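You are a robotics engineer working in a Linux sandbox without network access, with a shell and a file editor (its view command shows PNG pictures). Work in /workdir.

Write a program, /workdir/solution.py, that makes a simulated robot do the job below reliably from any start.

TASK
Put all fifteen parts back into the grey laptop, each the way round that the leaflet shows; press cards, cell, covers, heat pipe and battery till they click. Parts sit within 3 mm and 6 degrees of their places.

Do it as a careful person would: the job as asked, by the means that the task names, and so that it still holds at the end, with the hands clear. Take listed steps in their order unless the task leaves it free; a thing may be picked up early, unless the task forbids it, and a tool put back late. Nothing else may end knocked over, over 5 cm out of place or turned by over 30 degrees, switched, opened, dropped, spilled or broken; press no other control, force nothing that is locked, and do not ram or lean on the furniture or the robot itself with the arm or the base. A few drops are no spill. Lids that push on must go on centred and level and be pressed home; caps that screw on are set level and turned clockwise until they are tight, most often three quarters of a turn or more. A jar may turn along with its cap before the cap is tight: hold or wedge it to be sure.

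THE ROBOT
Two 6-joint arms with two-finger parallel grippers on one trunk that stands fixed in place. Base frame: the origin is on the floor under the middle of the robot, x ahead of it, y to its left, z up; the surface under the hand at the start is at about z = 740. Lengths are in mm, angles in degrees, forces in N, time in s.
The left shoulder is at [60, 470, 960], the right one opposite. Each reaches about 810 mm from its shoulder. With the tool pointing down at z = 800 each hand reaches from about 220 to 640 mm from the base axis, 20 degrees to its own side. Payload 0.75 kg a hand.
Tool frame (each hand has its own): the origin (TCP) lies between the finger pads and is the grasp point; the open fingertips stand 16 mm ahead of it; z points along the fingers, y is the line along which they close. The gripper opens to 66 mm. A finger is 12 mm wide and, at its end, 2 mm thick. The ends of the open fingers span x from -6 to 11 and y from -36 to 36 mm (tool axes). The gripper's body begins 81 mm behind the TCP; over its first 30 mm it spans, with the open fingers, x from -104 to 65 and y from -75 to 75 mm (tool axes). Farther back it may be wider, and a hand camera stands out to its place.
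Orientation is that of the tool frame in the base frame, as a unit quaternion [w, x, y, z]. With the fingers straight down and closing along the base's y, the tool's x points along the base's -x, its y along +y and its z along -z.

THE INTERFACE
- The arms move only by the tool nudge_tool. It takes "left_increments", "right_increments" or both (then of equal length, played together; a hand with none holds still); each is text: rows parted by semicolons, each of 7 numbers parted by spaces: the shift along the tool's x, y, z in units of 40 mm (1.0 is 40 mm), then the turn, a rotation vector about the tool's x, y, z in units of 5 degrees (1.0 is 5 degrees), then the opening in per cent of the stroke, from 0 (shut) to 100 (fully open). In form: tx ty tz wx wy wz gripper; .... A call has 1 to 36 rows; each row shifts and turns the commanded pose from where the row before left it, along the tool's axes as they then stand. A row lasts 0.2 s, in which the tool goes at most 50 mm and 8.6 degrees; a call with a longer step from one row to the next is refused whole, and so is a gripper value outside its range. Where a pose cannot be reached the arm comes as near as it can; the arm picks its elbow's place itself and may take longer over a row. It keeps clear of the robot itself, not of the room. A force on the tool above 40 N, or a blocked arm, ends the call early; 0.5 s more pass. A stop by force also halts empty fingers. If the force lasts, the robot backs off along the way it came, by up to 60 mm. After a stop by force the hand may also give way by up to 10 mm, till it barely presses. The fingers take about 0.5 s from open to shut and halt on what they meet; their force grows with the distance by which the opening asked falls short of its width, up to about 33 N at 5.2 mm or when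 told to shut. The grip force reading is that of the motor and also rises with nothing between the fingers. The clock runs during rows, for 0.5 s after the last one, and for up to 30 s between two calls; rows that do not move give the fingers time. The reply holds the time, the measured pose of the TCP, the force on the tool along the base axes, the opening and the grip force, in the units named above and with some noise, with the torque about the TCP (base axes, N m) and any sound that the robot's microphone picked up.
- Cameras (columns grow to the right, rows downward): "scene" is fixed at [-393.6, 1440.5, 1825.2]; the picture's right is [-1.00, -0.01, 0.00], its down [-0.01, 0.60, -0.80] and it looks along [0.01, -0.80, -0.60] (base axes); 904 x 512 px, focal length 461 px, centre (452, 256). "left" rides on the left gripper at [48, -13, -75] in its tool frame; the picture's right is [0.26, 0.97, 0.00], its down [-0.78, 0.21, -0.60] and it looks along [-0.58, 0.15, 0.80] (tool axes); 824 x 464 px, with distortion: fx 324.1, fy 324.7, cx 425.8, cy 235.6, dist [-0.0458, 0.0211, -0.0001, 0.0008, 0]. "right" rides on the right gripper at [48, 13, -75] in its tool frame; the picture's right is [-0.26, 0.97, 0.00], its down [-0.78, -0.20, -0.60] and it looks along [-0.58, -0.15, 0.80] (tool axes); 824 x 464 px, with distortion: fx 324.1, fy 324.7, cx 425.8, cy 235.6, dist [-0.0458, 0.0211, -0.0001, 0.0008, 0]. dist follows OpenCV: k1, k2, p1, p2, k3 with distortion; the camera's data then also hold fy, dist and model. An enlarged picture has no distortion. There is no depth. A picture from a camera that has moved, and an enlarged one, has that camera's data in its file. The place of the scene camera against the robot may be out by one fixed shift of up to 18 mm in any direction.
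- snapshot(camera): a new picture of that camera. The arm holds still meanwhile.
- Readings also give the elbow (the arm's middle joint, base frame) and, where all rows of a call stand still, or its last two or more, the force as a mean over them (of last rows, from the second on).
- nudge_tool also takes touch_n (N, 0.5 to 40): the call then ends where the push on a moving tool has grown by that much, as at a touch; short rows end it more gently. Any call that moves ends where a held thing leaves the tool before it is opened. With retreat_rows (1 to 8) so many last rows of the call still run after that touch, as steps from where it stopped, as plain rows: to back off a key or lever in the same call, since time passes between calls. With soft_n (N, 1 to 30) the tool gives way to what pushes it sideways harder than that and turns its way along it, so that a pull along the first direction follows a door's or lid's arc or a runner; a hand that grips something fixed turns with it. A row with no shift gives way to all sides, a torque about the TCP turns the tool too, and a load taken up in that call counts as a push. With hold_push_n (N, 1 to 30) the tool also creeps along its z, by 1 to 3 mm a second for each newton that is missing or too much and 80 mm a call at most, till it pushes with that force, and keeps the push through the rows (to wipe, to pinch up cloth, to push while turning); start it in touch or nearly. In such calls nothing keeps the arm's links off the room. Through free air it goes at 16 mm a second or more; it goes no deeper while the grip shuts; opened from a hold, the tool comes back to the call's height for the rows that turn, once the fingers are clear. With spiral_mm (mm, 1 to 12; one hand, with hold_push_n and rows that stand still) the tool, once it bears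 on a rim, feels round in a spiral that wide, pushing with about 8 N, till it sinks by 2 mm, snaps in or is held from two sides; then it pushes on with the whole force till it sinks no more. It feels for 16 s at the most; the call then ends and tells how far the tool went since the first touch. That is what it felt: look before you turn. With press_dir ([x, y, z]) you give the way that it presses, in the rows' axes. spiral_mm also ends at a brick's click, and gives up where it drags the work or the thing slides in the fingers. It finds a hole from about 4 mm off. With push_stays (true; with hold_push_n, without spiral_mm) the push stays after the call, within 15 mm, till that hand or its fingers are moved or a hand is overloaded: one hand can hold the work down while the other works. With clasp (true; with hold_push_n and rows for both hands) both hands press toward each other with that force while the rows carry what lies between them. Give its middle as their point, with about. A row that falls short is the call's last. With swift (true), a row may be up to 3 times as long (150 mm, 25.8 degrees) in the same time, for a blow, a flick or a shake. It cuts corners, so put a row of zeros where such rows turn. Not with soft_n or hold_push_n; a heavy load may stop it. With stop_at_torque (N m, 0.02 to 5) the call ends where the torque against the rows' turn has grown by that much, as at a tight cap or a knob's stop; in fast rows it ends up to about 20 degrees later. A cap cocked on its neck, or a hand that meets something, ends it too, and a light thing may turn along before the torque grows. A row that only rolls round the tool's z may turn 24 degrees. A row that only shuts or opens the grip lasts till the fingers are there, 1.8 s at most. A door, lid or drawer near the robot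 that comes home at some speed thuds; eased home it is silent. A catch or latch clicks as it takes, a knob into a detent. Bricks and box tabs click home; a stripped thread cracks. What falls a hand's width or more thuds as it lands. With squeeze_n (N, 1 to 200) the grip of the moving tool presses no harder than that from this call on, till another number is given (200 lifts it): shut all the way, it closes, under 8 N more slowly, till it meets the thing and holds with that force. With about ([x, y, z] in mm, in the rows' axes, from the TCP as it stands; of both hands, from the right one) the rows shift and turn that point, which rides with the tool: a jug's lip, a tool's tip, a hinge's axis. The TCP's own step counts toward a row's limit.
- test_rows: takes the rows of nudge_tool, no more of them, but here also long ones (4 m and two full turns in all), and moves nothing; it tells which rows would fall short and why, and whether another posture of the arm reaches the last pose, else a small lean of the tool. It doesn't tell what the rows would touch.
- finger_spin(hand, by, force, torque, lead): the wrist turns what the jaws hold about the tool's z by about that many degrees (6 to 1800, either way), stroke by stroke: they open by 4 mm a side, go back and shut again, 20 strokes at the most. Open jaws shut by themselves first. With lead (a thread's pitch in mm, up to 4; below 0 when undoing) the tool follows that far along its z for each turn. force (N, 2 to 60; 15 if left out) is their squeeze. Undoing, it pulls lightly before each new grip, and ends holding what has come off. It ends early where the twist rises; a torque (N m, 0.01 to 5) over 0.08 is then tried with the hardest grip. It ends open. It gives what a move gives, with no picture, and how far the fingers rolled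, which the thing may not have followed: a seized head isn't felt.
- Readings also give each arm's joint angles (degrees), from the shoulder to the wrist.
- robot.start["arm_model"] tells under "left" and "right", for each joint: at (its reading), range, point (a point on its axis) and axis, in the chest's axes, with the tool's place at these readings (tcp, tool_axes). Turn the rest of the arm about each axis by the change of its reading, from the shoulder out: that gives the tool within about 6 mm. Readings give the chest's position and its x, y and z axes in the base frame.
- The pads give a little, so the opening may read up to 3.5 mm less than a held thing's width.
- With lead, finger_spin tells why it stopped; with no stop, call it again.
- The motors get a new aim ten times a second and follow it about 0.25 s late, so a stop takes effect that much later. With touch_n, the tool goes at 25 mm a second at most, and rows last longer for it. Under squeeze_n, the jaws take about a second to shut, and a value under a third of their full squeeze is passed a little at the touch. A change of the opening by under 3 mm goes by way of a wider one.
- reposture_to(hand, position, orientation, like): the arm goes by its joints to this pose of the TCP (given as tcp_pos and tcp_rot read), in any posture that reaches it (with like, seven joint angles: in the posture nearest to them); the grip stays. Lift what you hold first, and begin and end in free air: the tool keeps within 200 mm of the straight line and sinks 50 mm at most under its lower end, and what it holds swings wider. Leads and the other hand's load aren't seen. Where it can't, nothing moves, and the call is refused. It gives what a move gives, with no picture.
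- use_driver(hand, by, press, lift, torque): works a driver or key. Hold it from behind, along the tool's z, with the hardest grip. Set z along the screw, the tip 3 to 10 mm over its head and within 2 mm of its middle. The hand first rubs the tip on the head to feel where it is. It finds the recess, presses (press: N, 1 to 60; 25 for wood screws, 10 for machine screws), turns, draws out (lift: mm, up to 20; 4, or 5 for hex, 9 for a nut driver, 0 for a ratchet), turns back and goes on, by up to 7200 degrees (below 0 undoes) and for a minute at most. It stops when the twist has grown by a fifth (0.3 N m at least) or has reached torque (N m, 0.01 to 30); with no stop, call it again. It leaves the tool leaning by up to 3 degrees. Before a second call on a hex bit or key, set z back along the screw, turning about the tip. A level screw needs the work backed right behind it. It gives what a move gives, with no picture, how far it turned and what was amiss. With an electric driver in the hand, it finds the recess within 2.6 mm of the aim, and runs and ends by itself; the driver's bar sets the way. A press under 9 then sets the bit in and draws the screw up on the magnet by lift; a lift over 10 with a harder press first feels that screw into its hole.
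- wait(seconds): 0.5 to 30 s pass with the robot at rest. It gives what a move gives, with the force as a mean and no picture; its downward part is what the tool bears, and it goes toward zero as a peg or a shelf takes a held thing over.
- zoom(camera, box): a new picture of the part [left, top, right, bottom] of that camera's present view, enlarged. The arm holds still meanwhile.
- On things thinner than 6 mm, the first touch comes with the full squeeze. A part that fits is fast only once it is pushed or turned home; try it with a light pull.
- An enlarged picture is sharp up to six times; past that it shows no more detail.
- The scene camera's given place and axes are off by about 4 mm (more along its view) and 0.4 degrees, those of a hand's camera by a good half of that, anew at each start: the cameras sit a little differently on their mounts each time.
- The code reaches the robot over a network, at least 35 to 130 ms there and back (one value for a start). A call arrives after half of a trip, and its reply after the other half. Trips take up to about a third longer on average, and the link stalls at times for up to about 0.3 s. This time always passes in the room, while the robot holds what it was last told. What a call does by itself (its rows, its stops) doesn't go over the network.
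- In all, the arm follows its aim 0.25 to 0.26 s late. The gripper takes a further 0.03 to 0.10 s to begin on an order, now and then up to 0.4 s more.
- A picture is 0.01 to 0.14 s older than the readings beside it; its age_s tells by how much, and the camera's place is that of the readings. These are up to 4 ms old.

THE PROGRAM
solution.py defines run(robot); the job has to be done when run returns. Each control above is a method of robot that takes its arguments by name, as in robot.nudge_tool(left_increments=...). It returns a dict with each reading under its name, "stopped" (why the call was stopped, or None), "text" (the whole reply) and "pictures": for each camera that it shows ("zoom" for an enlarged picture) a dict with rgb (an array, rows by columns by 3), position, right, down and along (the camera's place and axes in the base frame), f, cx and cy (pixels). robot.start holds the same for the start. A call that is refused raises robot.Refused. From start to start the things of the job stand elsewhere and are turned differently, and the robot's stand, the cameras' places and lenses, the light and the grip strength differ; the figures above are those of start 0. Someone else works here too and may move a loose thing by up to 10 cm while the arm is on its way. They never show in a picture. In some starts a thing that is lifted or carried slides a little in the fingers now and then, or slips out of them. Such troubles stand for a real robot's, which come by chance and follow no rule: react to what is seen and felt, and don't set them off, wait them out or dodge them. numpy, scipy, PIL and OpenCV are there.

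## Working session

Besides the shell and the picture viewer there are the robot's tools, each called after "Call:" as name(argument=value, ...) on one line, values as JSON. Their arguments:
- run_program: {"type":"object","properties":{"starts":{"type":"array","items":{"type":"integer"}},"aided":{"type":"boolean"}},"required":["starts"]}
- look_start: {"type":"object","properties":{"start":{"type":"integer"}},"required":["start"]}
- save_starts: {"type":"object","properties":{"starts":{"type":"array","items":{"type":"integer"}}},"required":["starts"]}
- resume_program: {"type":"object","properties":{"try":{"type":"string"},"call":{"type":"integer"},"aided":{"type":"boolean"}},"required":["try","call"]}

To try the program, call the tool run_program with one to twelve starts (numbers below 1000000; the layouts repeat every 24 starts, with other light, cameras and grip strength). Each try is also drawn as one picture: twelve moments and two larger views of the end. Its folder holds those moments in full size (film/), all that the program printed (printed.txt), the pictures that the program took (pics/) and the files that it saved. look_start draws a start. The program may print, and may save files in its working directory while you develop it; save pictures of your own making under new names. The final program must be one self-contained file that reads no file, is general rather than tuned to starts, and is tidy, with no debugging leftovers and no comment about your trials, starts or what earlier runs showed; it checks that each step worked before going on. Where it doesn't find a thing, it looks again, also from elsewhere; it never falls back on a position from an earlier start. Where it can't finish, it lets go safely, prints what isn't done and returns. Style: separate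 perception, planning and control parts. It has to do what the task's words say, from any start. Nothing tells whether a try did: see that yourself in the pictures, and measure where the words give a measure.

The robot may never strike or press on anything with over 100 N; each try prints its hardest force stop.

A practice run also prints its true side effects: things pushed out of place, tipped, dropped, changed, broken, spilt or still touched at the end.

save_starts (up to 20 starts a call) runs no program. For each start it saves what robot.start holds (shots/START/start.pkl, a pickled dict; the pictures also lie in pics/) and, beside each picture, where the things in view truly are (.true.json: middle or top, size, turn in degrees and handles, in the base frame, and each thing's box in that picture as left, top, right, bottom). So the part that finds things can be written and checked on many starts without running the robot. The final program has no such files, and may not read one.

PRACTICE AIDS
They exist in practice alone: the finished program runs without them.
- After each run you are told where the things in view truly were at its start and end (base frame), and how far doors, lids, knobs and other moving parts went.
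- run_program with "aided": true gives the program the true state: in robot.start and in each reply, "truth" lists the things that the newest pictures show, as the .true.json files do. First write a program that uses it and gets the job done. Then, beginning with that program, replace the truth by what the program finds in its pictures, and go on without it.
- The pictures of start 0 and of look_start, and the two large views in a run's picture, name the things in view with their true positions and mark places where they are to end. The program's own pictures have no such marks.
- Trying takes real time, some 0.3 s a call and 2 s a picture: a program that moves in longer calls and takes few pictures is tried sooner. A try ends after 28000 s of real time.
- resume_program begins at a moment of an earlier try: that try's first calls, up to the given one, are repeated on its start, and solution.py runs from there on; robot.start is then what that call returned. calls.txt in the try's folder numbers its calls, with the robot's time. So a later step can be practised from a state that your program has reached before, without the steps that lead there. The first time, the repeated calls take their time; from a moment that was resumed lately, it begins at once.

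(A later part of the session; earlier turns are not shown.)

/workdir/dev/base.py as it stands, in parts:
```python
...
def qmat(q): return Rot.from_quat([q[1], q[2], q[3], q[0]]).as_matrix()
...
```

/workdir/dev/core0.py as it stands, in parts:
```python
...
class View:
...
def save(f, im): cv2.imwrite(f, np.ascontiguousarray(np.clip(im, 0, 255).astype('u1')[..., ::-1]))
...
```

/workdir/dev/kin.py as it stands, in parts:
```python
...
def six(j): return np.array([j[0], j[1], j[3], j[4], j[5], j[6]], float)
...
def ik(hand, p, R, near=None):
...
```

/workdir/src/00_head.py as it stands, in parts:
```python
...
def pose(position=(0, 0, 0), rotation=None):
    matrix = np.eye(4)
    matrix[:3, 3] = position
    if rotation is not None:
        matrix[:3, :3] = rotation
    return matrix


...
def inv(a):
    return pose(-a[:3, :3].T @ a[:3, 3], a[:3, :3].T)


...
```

View /tmp/v/a.png

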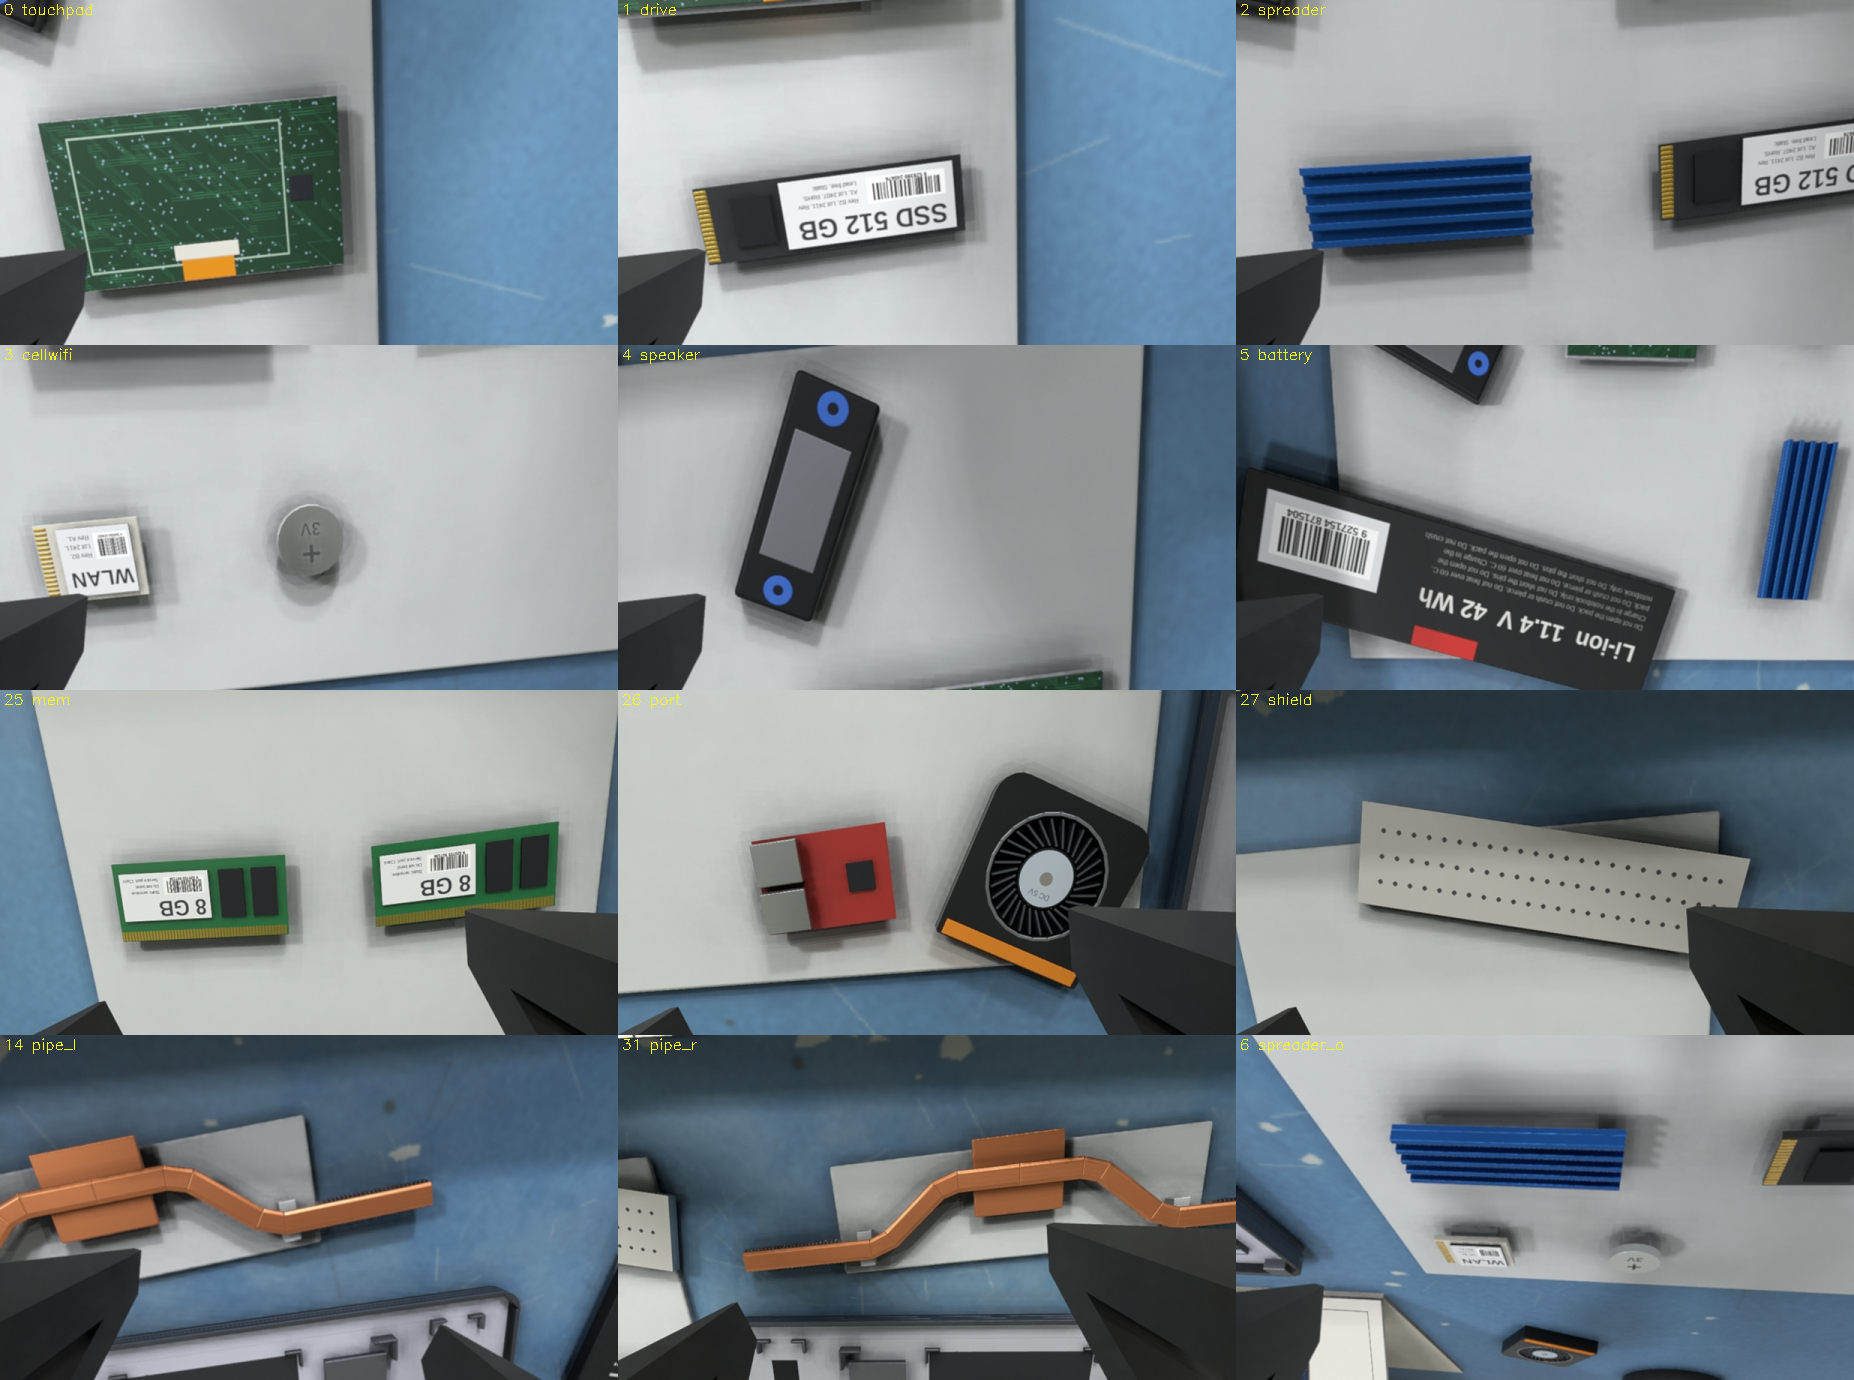

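View /tmp/v/b.png

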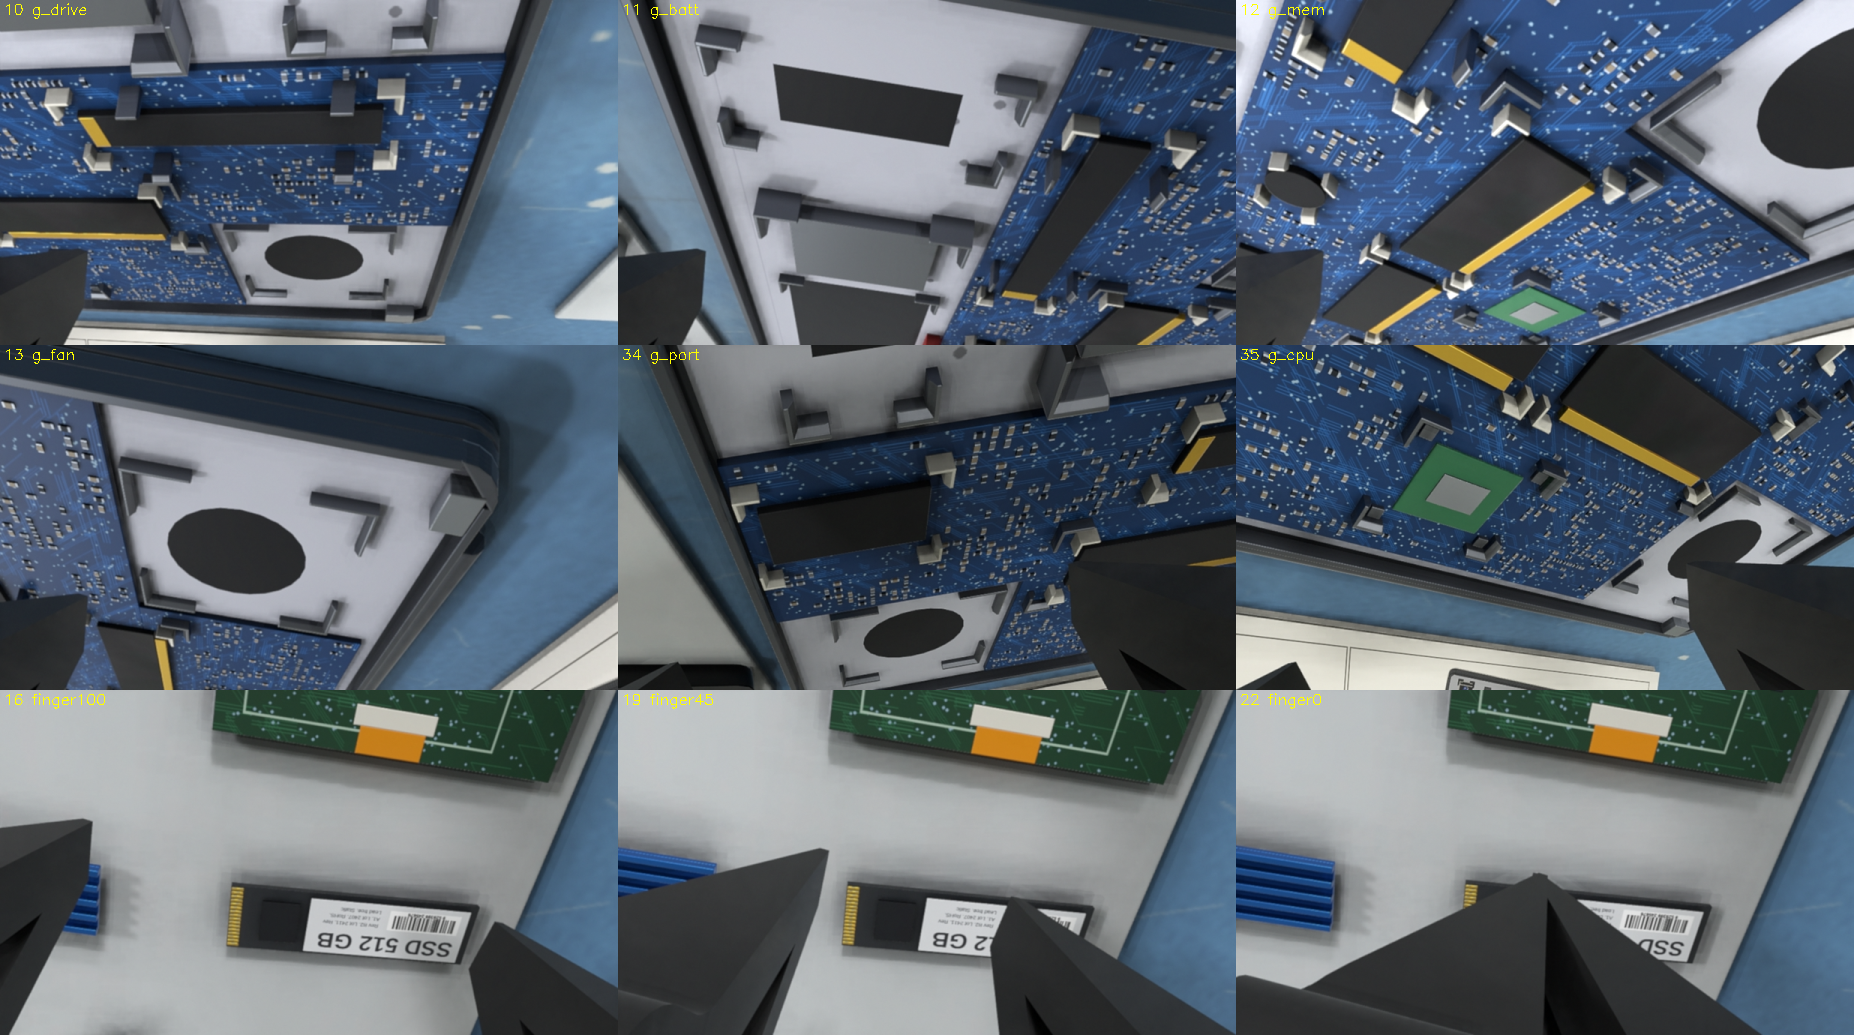

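View /tmp/v/c.png

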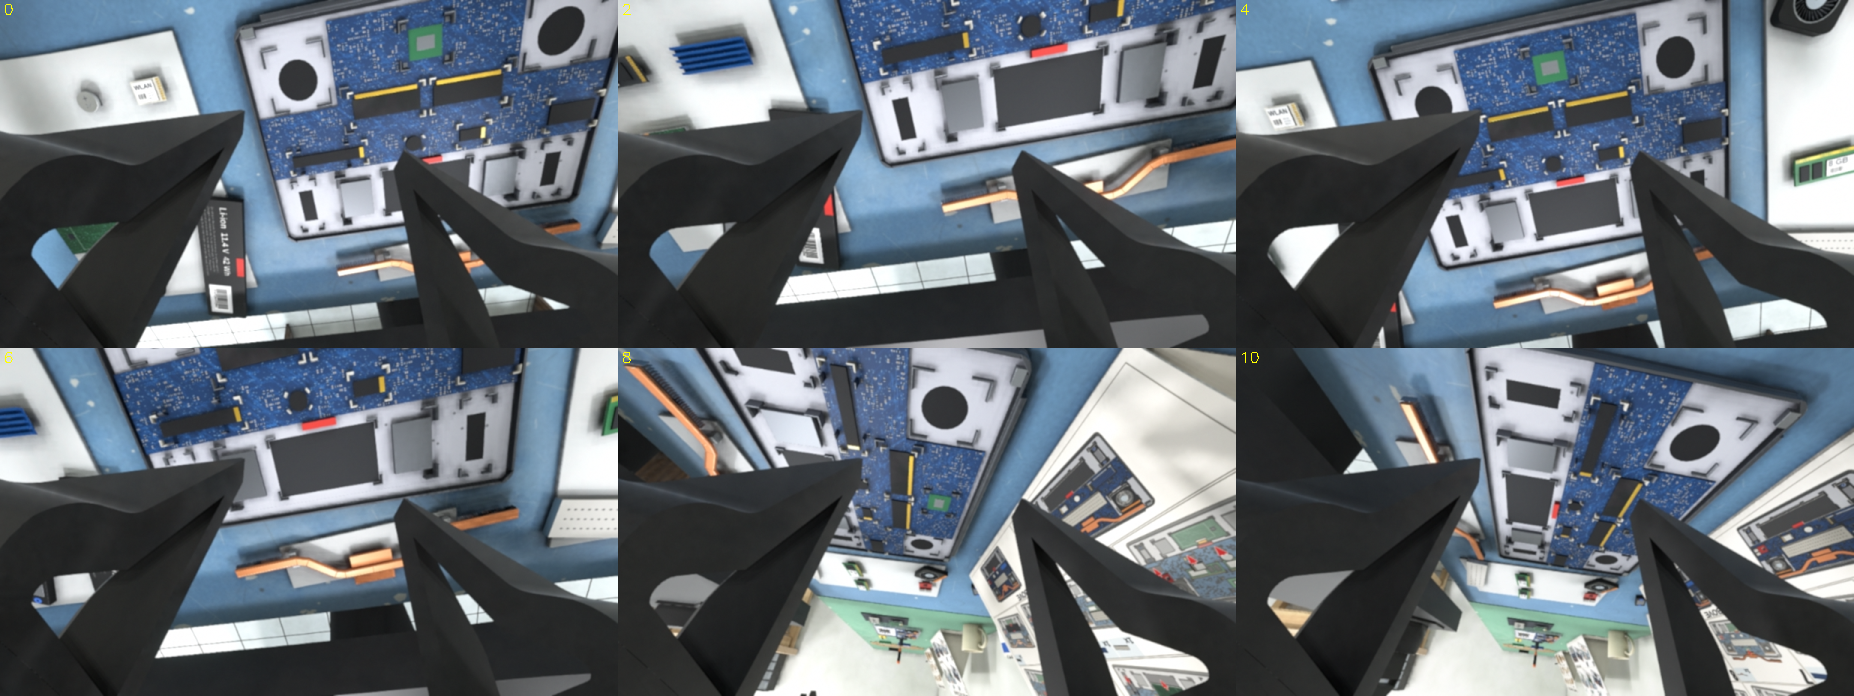

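```bash
cd /workdir; cat dev/e4.py; cut -c1-150 runs/007_start0/printed.txt | head -150
```

```text
LOG = []
def run(robot):
    st = {'r': robot.start}
    R = Arm(robot, 'right', st); L = Arm(robot, 'left', st)
    goto(R, [330, -350, 1000], pose(0, 0))
    for P, Rm in (([450, 250, 840], pose(0, 0)), ([500, 70, 840], pose(-90, 18))):
        goto(L, P, Rm, hold=3)
        q = ik('left', L.p, L.R)
        for j in range(6):
            for d in [0.4] * 6 + [-0.4] * 9 + [0.4] * 3:
                q[j] += d
                r = jmove(L, q, quiet=True, hold=1)
                LOG.append((j, q.copy(), {k: v for k, v in r.items() if k not in ('pictures', 'truth', 'text')}))
    pickle.dump(LOG, open('log.pkl', 'wb'))
    goto(L, [420, 230, 840], pose(0, 0), g=0)
    goto(L, [420, 230, 800], pose(0, 0), step=10)
    robot.snapshot(camera='left')
    r = L.move([420, 230, 740], step=5, touch_n=5); print(r['text'])
    r = robot.wait(seconds=0.5); print(r['text'])
    robot.snapshot(camera='left')
    r = robot.nudge_tool(left_increments='0 0 -0.25 0 0 0 0; 0 0 -0.25 0 0 0 0'); print(r['text'])
    robot.snapshot(camera='left')
    r = robot.nudge_tool(left_increments=';'.join(['0 -0.1 0 0 0 0 0'] * 20), touch_n=25); print(r['text'])
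    robot.snapshot(camera='left')
    r = robot.nudge_tool(left_increments='0 0.5 0 0 0 0 0; 0 0 -1 0 0 0 0; 0 0 -1 0 0 0 0;0 0 -1 0 0 0 0;0 0 -1 0 0 0 0'); print(r['text'])
    r = robot.snapshot(camera='scene'); print([t for t in r['truth'] if 'grey' in t['name']])
right q [ 23.96 -10.78 113.51   0.    77.27  23.96] qm-q [-0.66  0.68 -0.31  0.7   0.33 -1.16] p [ 330.9 -350.8  998.3] F [11.7, 5.4, 3.3] [-0.23, 0.3
left q [29.43 27.72 94.03 -0.   58.25 29.43] qm-q [-0.13 -0.92  0.37 -0.4   0.65  0.37] p [448.  253.4 845.4] F [-12.1, 8.6, 3.1] [0.08, 0.37, 0.04] N
left q [ 37.55  49.13  56.52  15.81  64.03 -58.12] qm-q [-0.05  0.17 -0.22 -0.91  0.17  0.52] p [501.8  72.5 839.1] F [-20.1, 15.7, 0.2] [0.08, -0.11,
left q [33.69 25.33 98.2  -0.   56.47 33.69] qm-q [-0.09  1.97 -1.   -0.1   0.63 -0.49] p [420.1 230.9 829.9] F [15.8, -10.9, -4.4] [0.12, 0.36, 0.08]
left q [33.69 29.79 99.69 -0.   50.52 33.69] qm-q [-0.09 -0.39 -1.09 -0.2   0.68 -0.19] p [425.6 228.  807.6] F [3.4, -3.6, 6.4] [0.09, 0.35, 0.01] No
left cmd [420. 230. 740.] meas-cmd [ 5.  -1.  15.8] [-0.11 -0.46  0.  ] F [6.9, -4.9, 0.0] J [33.5, 35.9, 0.0, 99.3, -0.3, 44.4, 33.6] stopped in row 
time_s: 240.5
left_tcp_pos: [425.0, 229.0, 755.8]
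left_tcp_rot: [0.004, 0.0, 1.0, -0.001]
left_ft_force: [6.9, -4.9, 0.0]
left_ft_torque: [-0.09, -0.06, 0.03]
left_finger_gap: 0.0
left_grip_force: 25.2
left_joint angles: [33.5, 35.9, 0.0, 99.3, -0.3, 44.4, 33.6]
left_elbow: [247.9, 346.8, 1167.2]
right_tcp_pos: [328.2, -353.0, 1001.1]
right_tcp_rot: [0.0, -0.002, 1.0, 0.008]
right_ft_force: [0.4, 0.3, 0.0]
right_ft_torque: [0.04, 0.01, 0.02]
right_finger_gap: 66.0
right_grip_force: 0.0
right_joint angles: [23.0, -11.5, 0.0, 114.0, 0.9, 77.2, 22.5]
right_elbow: [56.6, -471.1, 1266.2]
left joints allow a turn about the tool's z of: [210.0, -140.0]
chest position: [-0.2, -0.1, 960.1]
chest axes: [[1.0, 0.0, 0.0001], [0.0, 1.0, 0.0001], [-0.0001, -0.0001, 1.0]]
stopped in row 13 (left hand): the force on the tool changed by as much as was asked; the commanded pose now lies on the row's line, as far along as t
time_s: 241.6
left_tcp_pos: [423.0, 230.4, 755.8]
left_tcp_rot: [0.001, 0.0, 1.0, 0.003]
left_ft_force: [0.7, 1.5, -0.5]
left_mean force: [1.72, -0.93, -1.13]
left_ft_torque: [-0.26, -0.28, 0.07]
left_finger_gap: 0.0
left_grip_force: 25.4
left_joint angles: [33.6, 35.9, 0.0, 99.3, -0.5, 45.0, 33.8]
left_elbow: [247.9, 346.8, 1167.2]
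right_tcp_pos: [328.2, -353.0, 1001.1]
right_tcp_rot: [0.0, -0.002, 1.0, 0.008]
right_ft_force: [-0.1, -0.2, 0.7]
right_mean force: [-0.16, -0.09, 0.21]
right_ft_torque: [0.01, 0.0, 0.01]
right_finger_gap: 66.0
right_grip_force: 0.1
right_joint angles: [23.0, -11.5, 0.0, 114.0, 0.9, 77.2, 22.5]
right_elbow: [56.6, -471.1, 1266.2]
chest position: [-0.1, -0.0, 960.1]
chest axes: [[1.0, 0.0, 0.0], [0.0, 1.0, 0.0], [0.0, 0.0, 1.0]]
time_s: 242.8
left_tcp_pos: [419.6, 232.9, 764.0]
left_tcp_rot: [-0.009, 0.0, 1.0, 0.01]
left_ft_force: [10.3, -6.2, -9.3]
left_ft_torque: [-0.28, -0.26, 0.05]
left_finger_gap: 0.0
left_grip_force: 25.8
left_joint angles: [33.6, 34.8, 0.0, 99.3, -0.5, 47.4, 33.8]
left_elbow: [242.9, 346.5, 1169.8]
right_tcp_pos: [328.2, -353.0, 1001.1]
right_tcp_rot: [0.0, -0.002, 1.0, 0.008]
right_ft_force: [0.0, -0.9, 0.0]
right_ft_torque: [-0.05, -0.02, -0.01]
right_finger_gap: 66.0
right_grip_force: 0.0
right_joint angles: [23.0, -11.5, 0.0, 114.0, 0.9, 77.2, 22.5]
right_elbow: [56.6, -471.1, 1266.2]
left joints allow a turn about the tool's z of: [210.0, -140.0]
chest position: [-0.1, -0.0, 960.1]
chest axes: [[1.0, 0.0, 0.0], [0.0, 1.0, 0.0], [0.0, 0.0, 1.0]]
time_s: 247.6
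left_tcp_pos: [422.5, 152.7, 779.2]
left_tcp_rot: [0.003, 0.0, 1.0, 0.004]
left_ft_force: [-13.3, 14.3, 2.8]
left_ft_torque: [-0.27, -0.21, -0.01]
left_finger_gap: 0.0
left_grip_force: 25.9
left_joint angles: [41.4, 39.7, 0.0, 85.8, -0.6, 54.5, 41.6]
left_elbow: [240.3, 318.8, 1152.5]
right_tcp_pos: [328.2, -353.0, 1001.1]
right_tcp_rot: [0.0, -0.002, 1.0, 0.008]
right_ft_force: [0.3, 0.1, 0.0]
right_ft_torque: [0.02, -0.01, 0.0]
right_finger_gap: 66.0
right_grip_force: 0.0
right_joint angles: [23.0, -11.5, 0.0, 114.0, 0.9, 77.2, 22.5]
right_elbow: [56.6, -471.1, 1266.2]
left joints allow a turn about the tool's z of: [210.0, -130.0]
chest position: [-0.1, -0.0, 960.1]
chest axes: [[1.0, 0.0, 0.0], [0.0, 1.0, 0.0], [0.0, 0.0, 1.0]]
time_s: 249.3
left_tcp_pos: [418.7, 171.6, 916.8]
left_tcp_rot: [-0.012, 0.0, 1.0, 0.016]
left_ft_force: [-1.3, 0.3, -7.7]
left_ft_torque: [-0.24, -0.18, 0.0]
left_finger_gap: 0.0
left_grip_force: 25.9
left_joint angles: [39.9, 26.5, 0.0, 80.1, -0.5, 75.7, 40.0]
left_elbow: [204.2, 350.6, 1202.6]
right_tcp_pos: [328.2, -353.0, 1001.1]
right_tcp_rot: [0.0, -0.002, 1.0, 0.008]
right_ft_force: [0.1, -0.6, -0.5]
right_ft_torque: [0.03, -0.02, 0.01]
right_finger_gap: 66.0
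right_grip_force: 0.0
right_joint angles: [23.0, -11.5, 0.0, 114.0, 0.9, 77.2, 22.5]
right_elbow: [56.6, -471.1, 1266.2]
left joints allow a turn about the tool's z of: [210.0, -130.0]
chest position: [-0.1, -0.0, 960.1]
chest axes: [[1.0, 0.0, 0.0], [0.0, 1.0, 0.0], [0.0, 0.0, 1.0]]
[{'name': 'grey laptop', 'centre': [448.0, 30.0, 750.0], 'size': [340.0, 241.0, 20.0], 'yaw': -90.0, 'tilt': 0, 'foot_top_z': [740.0, 760.0]}]
```

```bash
cd /workdir; cat > /tmp/p.py <<'E'
import pickle, numpy as np
exec(open('dev/base.py').read()); exec(open('dev/kin.py').read())
np.set_printoptions(suppress=True, precision=2, linewidth=220)
L = pickle.load(open('runs/007_start0/log.pkl','rb'))
for b in range(12):
    blk = L[b*18:(b+1)*18]; j = blk[0][0]
    q = np.array([l[1] for l in blk]); m = np.array([six(l[2]['left_joint angles']) for l in blk])
    # refined from tcp
    m2 = np.array([ik('left', np.array(l[2]['left_tcp_pos']), qmat(l[2]['left_tcp_rot'])) for l in blk])
    print('joint', j)
    print('  cmd ', (q[:,j]-q[0,j]))
    print('  meas', (m[:,j]-q[0,j]))
    print('  ik  ', (m2[:,j]-q[0,j]))
    print('  others drift', (m[-1]-q[-1])-(m[0]-q[0]))
E
python /tmp/p.py
```

```text
joint 0
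  cmd  [ 0.   0.4  0.8  1.2  1.6  2.   1.6  1.2  0.8  0.4  0.  -0.4 -0.8 -1.2 -1.6 -1.2 -0.8 -0.4]
  meas [-0.13  0.27  0.67  0.87  1.27  1.77  1.77  1.47  0.77  0.57  0.17 -0.43 -0.73 -1.03 -1.53 -1.53 -1.13 -0.53]
  ik   [-0.05  0.31  0.66  0.92  1.28  1.86  1.86  1.44  0.81  0.67  0.16 -0.38 -0.73 -1.06 -1.47 -1.47 -1.17 -0.53]
  others drift [ 0.   0.5 -0.5  0.  -0.4  0. ]
joint 1
  cmd  [ 0.   0.4  0.8  1.2  1.6  2.   1.6  1.2  0.8  0.4  0.  -0.4 -0.8 -1.2 -1.6 -1.2 -0.8 -0.4]
  meas [-0.42 -0.12  0.28  0.68  1.08  1.58  1.58  1.58  1.58  1.58  1.48  1.48  1.18  0.98  0.58  0.58  0.58  0.58]
  ik   [-0.53 -0.25  0.21  0.64  1.01  1.43  1.49  1.53  1.48  1.49  1.45  1.43  1.1   0.88  0.53  0.37  0.35  0.37]
  others drift [ 0.1  1.4 -0.2  0.1  0.   0.1]
joint 2
  cmd  [ 0.   0.4  0.8  1.2  1.6  2.   1.6  1.2  0.8  0.4  0.  -0.4 -0.8 -1.2 -1.6 -1.2 -0.8 -0.4]
  meas [-0.63 -0.23  0.27  0.47  1.07  1.37  1.37  1.27  0.77  0.37 -0.13 -0.43 -0.83 -1.43 -1.53 -1.53 -1.53 -1.33]
  ik   [-0.38 -0.09  0.35  0.66  1.18  1.61  1.56  1.33  0.89  0.53  0.04 -0.36 -0.67 -1.33 -1.46 -1.35 -1.38 -1.25]
  others drift [ 0.  -0.1 -0.3 -0.1  0.3 -0.2]
joint 3
  cmd  [ 0.   0.4  0.8  1.2  1.6  2.   1.6  1.2  0.8  0.4  0.  -0.4 -0.8 -1.2 -1.6 -1.2 -0.8 -0.4]
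  meas [-0.3 -0.   0.3  0.7  1.1  1.6  1.6  1.2  0.7  0.3  0.1 -0.7 -0.7 -1.5 -1.5 -1.5 -1.2 -0.9]
  ik   [-0.38 -0.02  0.28  0.65  1.07  1.55  1.55  1.25  0.65  0.28 -0.02 -0.74 -0.74 -1.52 -1.52 -1.52 -1.22 -0.92]
  others drift [ 0.  -0.1  0.4 -0.2 -0.1  0.1]
joint 4
  cmd  [ 0.   0.4  0.8  1.2  1.6  2.   1.6  1.2  0.8  0.4  0.  -0.4 -0.8 -1.2 -1.6 -1.2 -0.8 -0.4]
  meas [-0.15  0.35  0.85  0.85  1.25  2.05  1.85  1.75  1.05  0.95  0.35  0.15 -0.55 -0.55 -1.05 -1.05 -1.05 -0.55]
  ik   [-0.28  0.19  0.82  1.03  1.25  1.96  1.82  1.69  1.11  0.95  0.29 -0.08 -0.68 -0.65 -1.14 -1.02 -1.02 -0.62]
  others drift [ 0.  -0.1  0.   0.4  0.   0.1]
joint 5
  cmd  [ 0.   0.4  0.8  1.2  1.6  2.   1.6  1.2  0.8  0.4  0.  -0.4 -0.8 -1.2 -1.6 -1.2 -0.8 -0.4]
  meas [-0.13  0.27  0.67  1.07  1.47  1.87  2.07  1.67  1.47  0.87  0.27  0.27 -0.63 -0.63 -1.33 -1.33 -0.73 -0.33]
  ik   [ 0.06  0.35  0.82  1.21  1.67  1.84  2.1   1.7   1.48  0.88  0.33  0.25 -0.63 -0.63 -1.28 -1.27 -0.6  -0.3 ]
  others drift [ 0.   0.   0.  -0.3  0.2  0.2]
joint 0
  cmd  [ 0.   0.4  0.8  1.2  1.6  2.   1.6  1.2  0.8  0.4  0.  -0.4 -0.8 -1.2 -1.6 -1.2 -0.8 -0.4]
  meas [-0.15  0.25  0.65  1.15  1.45  1.75  1.55  1.15  0.85  0.45  0.05 -0.35 -0.75 -1.15 -1.55 -1.45 -1.15 -0.75]
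  ik   [-0.15  0.28  0.58  1.08  1.45  1.77  1.56  1.12  0.81  0.43  0.05 -0.33 -0.76 -1.21 -1.59 -1.46 -1.15 -0.75]
  others drift [-0.2  0.1  0.   0.2  0.1 -0.3]
joint 1
  cmd  [ 0.   0.4  0.8  1.2  1.6  2.   1.6  1.2  0.8  0.4  0.  -0.4 -0.8 -1.2 -1.6 -1.2 -0.8 -0.4]
  meas [0.27 0.27 0.67 1.47 1.67 2.17 2.27 2.27 2.17 2.27 2.17 2.17 1.97 1.77 1.47 1.37 1.27 1.27]
  ik   [0.16 0.13 0.55 1.27 1.51 2.01 2.05 2.1  2.05 2.15 2.15 2.06 1.85 1.74 1.36 1.23 1.16 1.19]
  others drift [ 0.   1.4 -0.2  0.2 -0.1 -0.4]
joint 2
  cmd  [ 0.   0.4  0.8  1.2  1.6  2.   1.6  1.2  0.8  0.4  0.  -0.4 -0.8 -1.2 -1.6 -1.2 -0.8 -0.4]
  meas [-1.02 -1.02 -0.82  0.18  0.78  0.88  0.78  0.78  0.38 -0.12 -1.12 -1.12 -1.92 -2.22 -2.42 -2.42 -2.22 -1.82]
  ik   [-0.95 -0.93 -0.56  0.32  0.99  1.07  0.99  0.9   0.51  0.1  -1.18 -1.12 -1.91 -1.99 -2.38 -2.19 -2.05 -1.54]
  others drift [ 0.  -0.2 -0.4 -0.3  0.1  0.4]
joint 3
  cmd  [ 0.   0.4  0.8  1.2  1.6  2.   1.6  1.2  0.8  0.4  0.  -0.4 -0.8 -1.2 -1.6 -1.2 -0.8 -0.4]
  meas [-0.91 -0.61 -0.01  0.39  0.69  0.99  0.99  0.89 -0.01 -0.11 -0.31 -1.11 -1.21 -1.61 -1.71 -1.71 -1.71 -1.41]
  ik   [-0.78 -0.56  0.08  0.31  0.73  1.07  1.08  0.8   0.05 -0.07 -0.17 -1.1  -1.22 -1.65 -1.66 -1.66 -1.68 -1.37]
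  others drift [ 0.  -0.1  0.3 -0.1  0.1 -0.1]
joint 4
  cmd  [ 0.   0.4  0.8  1.2  1.6  2.   1.6  1.2  0.8  0.4  0.  -0.4 -0.8 -1.2 -1.6 -1.2 -0.8 -0.4]
  meas [ 0.37  0.67  1.37  1.87  2.27  2.77  2.47  2.07  1.77  1.37  0.97  0.47 -0.23 -0.23 -0.63 -0.53 -0.43 -0.03]
  ik   [ 0.31  0.55  1.3   1.55  2.23  2.63  2.38  2.    1.62  1.38  0.96  0.18 -0.32 -0.14 -0.66 -0.64 -0.61 -0.11]
  others drift [ 0.  -0.1  0.2 -0.1  0.  -0.2]
joint 5
  cmd  [ 0.   0.4  0.8  1.2  1.6  2.   1.6  1.2  0.8  0.4  0.  -0.4 -0.8 -1.2 -1.6 -1.2 -0.8 -0.4]
  meas [ 0.22  0.32  0.72  1.32  1.62  1.92  1.92  1.62  1.62  1.02  0.72  0.62 -0.48 -0.68 -0.88 -0.88 -0.38 -0.48]
  ik   [ 0.25  0.4   0.72  1.4   1.64  1.89  1.84  1.65  1.65  1.08  0.8   0.61 -0.43 -0.64 -0.97 -0.9  -0.36 -0.53]
  others drift [ 0.   0.   0.1  0.  -0.2 -0.3]
```

```bash
cd /workdir; cat dev/fitlap.py | head -80; cat > /tmp/p.py <<'E'
exec(open('src/00_head.py').read()); exec(open('dev/core0.py').read())
L6 = pickle.load(open('runs/006_start0/log.pkl','rb')); L8 = pickle.load(open('runs/008_start0/log.pkl','rb'))
print([(k,l.get('tag'),l['hand'],'dist' in l['pic']) for k,l in enumerate(L6)]); print(L6[0].keys(), L6[0]['r'].keys(), L6[0]['pic'].keys())
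T6=pickle.load(open('dev/T006.pkl','rb')); print(type(T6), len(T6)); T8=pickle.load(open('dev/T008.pkl','rb')); print(type(T8), T8.keys() if hasattr(T8,'keys') else len(T8))
ims=[View(l['pic']).image for l in L6 if l['hand']=='left' and 'dist' in l['pic']]
a=np.mean(ims,0); b=View(L8[23]['pic']).image
g=lambda im: 255*(im.clip(0)/255)**0.55
save('/tmp/v/a.png', np.vstack([cv2.resize(g(x),None,fx=1.7,fy=1.7,interpolation=cv2.INTER_CUBIC) for x in (a,b)]))
E
python /tmp/p.py
```

```text
exec(open('src/00_head.py').read()); exec(open('dev/core0.py').read())
from scipy.optimize import least_squares
L = pickle.load(open('runs/006_start0/log.pkl', 'rb'))
views = [View(l['pic']) for l in L][1::2]
Ts = [inv(shift(0.9, 0, 0) @ pose(C, R)) for R, C in pickle.load(open('dev/ba2.pkl', 'rb'))][1::2]
WH, BL, BK, GO, GR, GY, RD = (200, 200, 210), (45, 75, 135), (45, 45, 47), (220, 175, 55), (55, 140, 85), (115, 120, 125), (220, 55, 50)
P = dict(floor=[-166, 166, -112, 114, -3], pcb=[-167, 167, -33, 34.5, 0], pcb2=[-86.5, 86.5, 34, 109.5, 0], fanL=[-121, 65, 19, -2.9], fanR=[121, 65, 19, -2.9],
  spkL=[-145, -129, -92, -52, -2.9], spkR=[129, 145, -92, -52, -2.9], touch=[-48, 48, -97, -43, 0], restL=[-97, -63, -93, -48, 4], restR=[63, 97, -93, -48, 4], red=[-15, 15, -40, -34, 8],
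  memL=[-72.5, -6.5, 19, 39, 3], memR=[6.5, 72.5, 19, 39, 3], goldL=[-70, -9, 39, 43, 3.01], goldR=[9, 70, 39, 43, 3.01], cpu=[-15, 15, 64, 90, 1], die=[-8, 8, 71.5, 82.5, 2],
  drive=[-143, -67, -22, -10, 3], goldD=[-71, -67.5, -22, -10, 3.01], wifi=[34, 60, -22, -10, 3], goldW=[55, 59.5, -22, -10, 3.01], cell=[-14, -16, 7.5, 3], port=[123, 163, -20, 0, 3])
C = dict(floor=WH, pcb=BL, pcb2=BL, restL=GY, restR=GY, red=RD, cpu=GR, die=(160, 162, 168), touch=(65, 65, 68))
def mk(k, p):
    col = GO if 'gold' in k else C.get(k, BK)
    low = P['floor'][4] if k in ('pcb', 'pcb2', 'touch', 'restL', 'restR', 'red') else p[-1] if k[:3] in ('fan', 'spk', 'flo') or k in ('goldD', 'goldW') else P['cpu'][4] if k == 'die' else 0
    return block(*p[:4], low, p[4], col, k != 'floor') if len(p) == 5 else disc(*p[:3], low, p[3], col)
for reach in (8, 6, 4, 3, 2, 2):
    prisms = [mk(k, p) for k, p in P.items()]; data = []
    for v, T in zip(views, Ts):
        pts, px, nrm, own, out, meta = edge_samples(v, prisms, T, 1.0)
        off, good, b = find_edges(v, prisms, px, nrm, own, out, reach); good &= b > 15
        data.append((px[good] + off[good, None] * nrm[good], nrm[good], own[good], meta[good]))
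    for n, k in enumerate(P):
        if k == 'floor': continue
        p0 = np.array(P[k], float)
        def res(p):
            pr = mk(k, p); o = []
            for v, T, (tp, nrm, own, meta) in zip(views, Ts, data):
                m = own == n; s = meta[m, 0].astype(int); t = meta[m, 1:2]
                q = np.c_[pr.outline[s] * (1 - t) + np.roll(pr.outline, -1, 0)[s] * t, np.where(meta[m, 2], pr.low, pr.high)]
                o.append(((v.project(T, q) - tp[m]) * nrm[m]).sum(1))
            return np.r_[np.concatenate(o), (p - p0) * 0.3]
        s = least_squares(res, p0, loss='cauchy', f_scale=reach / 6); P[k] = list(s.x)
        if reach == 2: print(k, s.x, len(s.fun), np.median(abs(s.fun)).round(2)) if 'last' in dir() else None
    if reach == 2: last = 1
    P['floor'][4] = np.mean([P[k][-1] for k in ('fanL', 'fanR', 'spkL', 'spkR')]) - 0.2
    P['pcb'][4] = P['pcb2'][4] = 0
pickle.dump(P, open('dev/lapfit.pkl', 'wb'))
[(0, '', 'left', True), (1, '', 'left', False), (2, '', 'left', True), (3, '', 'left', False), (4, '', 'left', True), (5, '', 'left', False), (6, '', 'left', True), (7, '', 'left', False), (8, '', 'left', True), (9, '', 'left', False), (10, '', 'left', True), (11, '', 'left', False), (12, '', 'left', True), (13, '', 'left', False), (14, '', 'left', True), (15, '', 'left', False), (16, '', 'left', True), (17, '', 'left', False), (18, '', 'right', True), (19, '', 'right', False), (20, '', 'right', True), (21, '', 'right', False), (22, '', 'right', True), (23, '', 'right', False), (24, '', 'right', True), (25, '', 'right', False), (26, '', 'right', True), (27, '', 'right', False)]
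dict_keys(['tag', 'hand', 'pic', 'r']) dict_keys(['stopped', 'text', 'taken', 'truth']) dict_keys(['position', 'right', 'down', 'along', 'f', 'cx', 'cy', 'fy', 'dist', 'model', 'age_s', 'rgb'])
<class 'list'> 28
<class 'dict'> dict_keys([10, 11, 12, 13, 34, 35])
```

View /tmp/v/a.png

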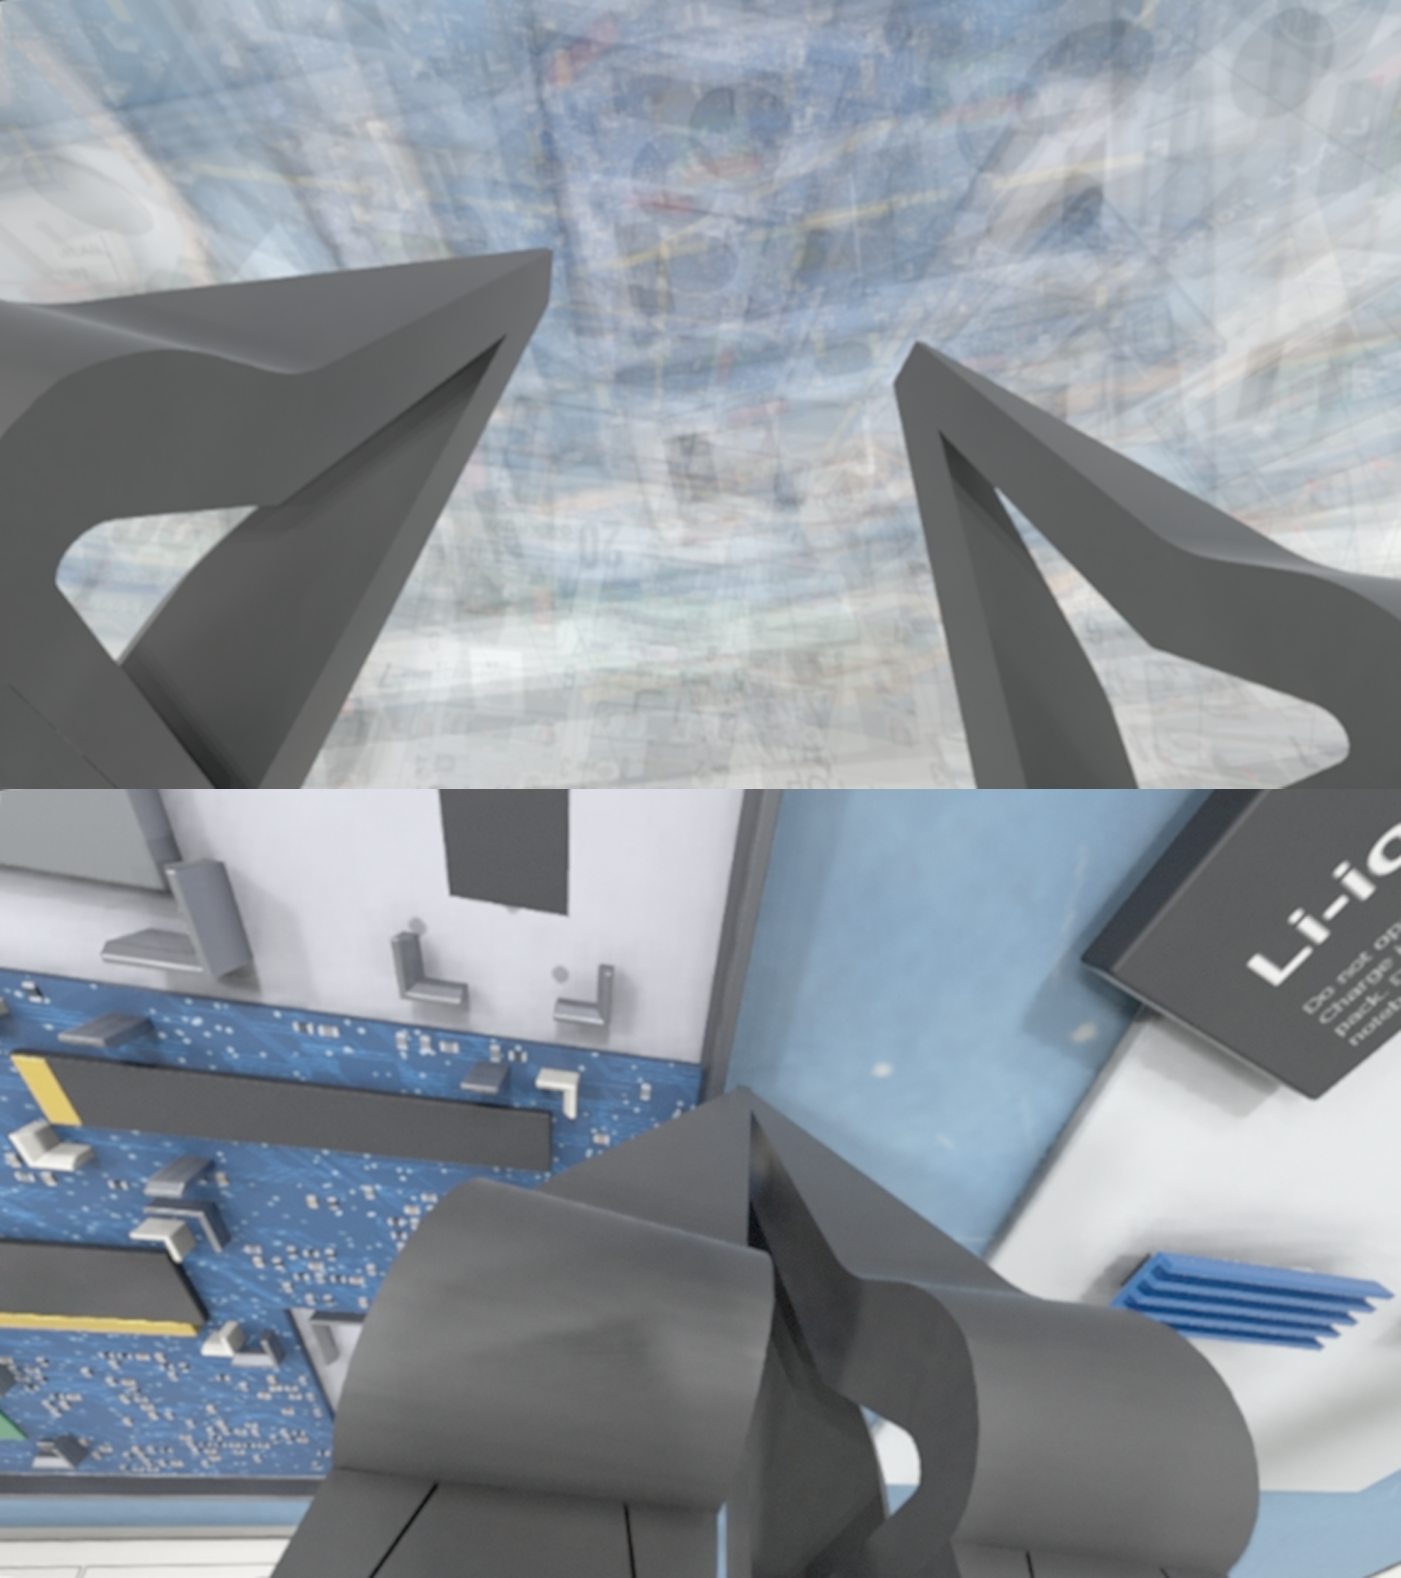

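```bash
cd /workdir; cat > /tmp/p.py <<'E'
exec(open('src/00_head.py').read()); exec(open('dev/core0.py').read())
L8 = pickle.load(open('runs/008_start0/log.pkl','rb'))
g=lambda im: 255*(im.clip(0)/255)**0.5
ims=[]
for k in (16,18,20,21):
    v=View(L8[k]['pic']); im=np.ascontiguousarray(g(v.image).astype('u1'))
    for x in range(0,824,50): cv2.line(im,(x,0),(x,8),(255,0,0)); cv2.putText(im,str(x),(x,20),0,0.35,(255,0,0))
    for y in range(0,460,50): cv2.line(im,(0,y),(8,y),(255,0,0)); cv2.putText(im,str(y),(10,y+4),0,0.35,(255,0,0))
    ims.append(im); print(v.matrix, v.size, L8[k]['r']['text'])
save('/tmp/v/a.png', np.vstack([np.hstack(ims[:2]),np.hstack(ims[2:])]))
s=pickle.load(open('shots/0/start.pkl','rb')); print(s.keys())
for h in ('left','right'):
    q=s[h+'_tcp_rot']; T=pose(s[h+'_tcp_pos'],Rotation.from_quat(q,scalar_first=True).as_matrix()); v=View(s['pictures'][h]); print(inv(T)@v.read)
E
python /tmp/p.py; grep -n "finger" runs/008_start0/printed.txt | head
```

```text
[[815.8   0.  375.2]
 [  0.  815.8 397.3]
 [  0.    0.    1. ]] (824, 460) 2.52 times; it has an f, cx and cy of its own
[[815.8   0.  375.2]
 [  0.  815.8 397.3]
 [  0.    0.    1. ]] (824, 460) 2.52 times; it has an f, cx and cy of its own
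[[815.8   0.  375.2]
 [  0.  815.8 397.3]
 [  0.    0.    1. ]] (824, 460) 2.52 times; it has an f, cx and cy of its own
[[815.8   0.  375.2]
 [  0.  815.8 397.3]
 [  0.    0.    1. ]] (824, 460) 2.52 times; it has an f, cx and cy of its own
dict_keys(['stopped', 'text', 'time_s', 'left_tcp_pos', 'left_tcp_rot', 'left_ft_force', 'left_ft_torque', 'left_finger_gap', 'left_grip_force', 'left_joint angles', 'left_elbow', 'right_tcp_pos', 'right_tcp_rot', 'right_ft_force', 'right_ft_torque', 'right_finger_gap', 'right_grip_force', 'right_joint angles', 'right_elbow', 'chest position', 'chest axes', 'pictures', 'arm_model'])
[[  0.26  -0.78  -0.58  48.25]
 [  0.97   0.21   0.15 -13.39]
 [  0.    -0.6    0.8  -75.27]
 [  0.     0.     0.     1.  ]]
[[ -0.25  -0.78  -0.58  48.  ]
 [  0.97  -0.2   -0.15  12.1 ]
 [  0.    -0.6    0.8  -74.77]
 [  0.     0.     0.     1.  ]]
16:left_finger_gap: 0.0
24:right_finger_gap: 66.0
```

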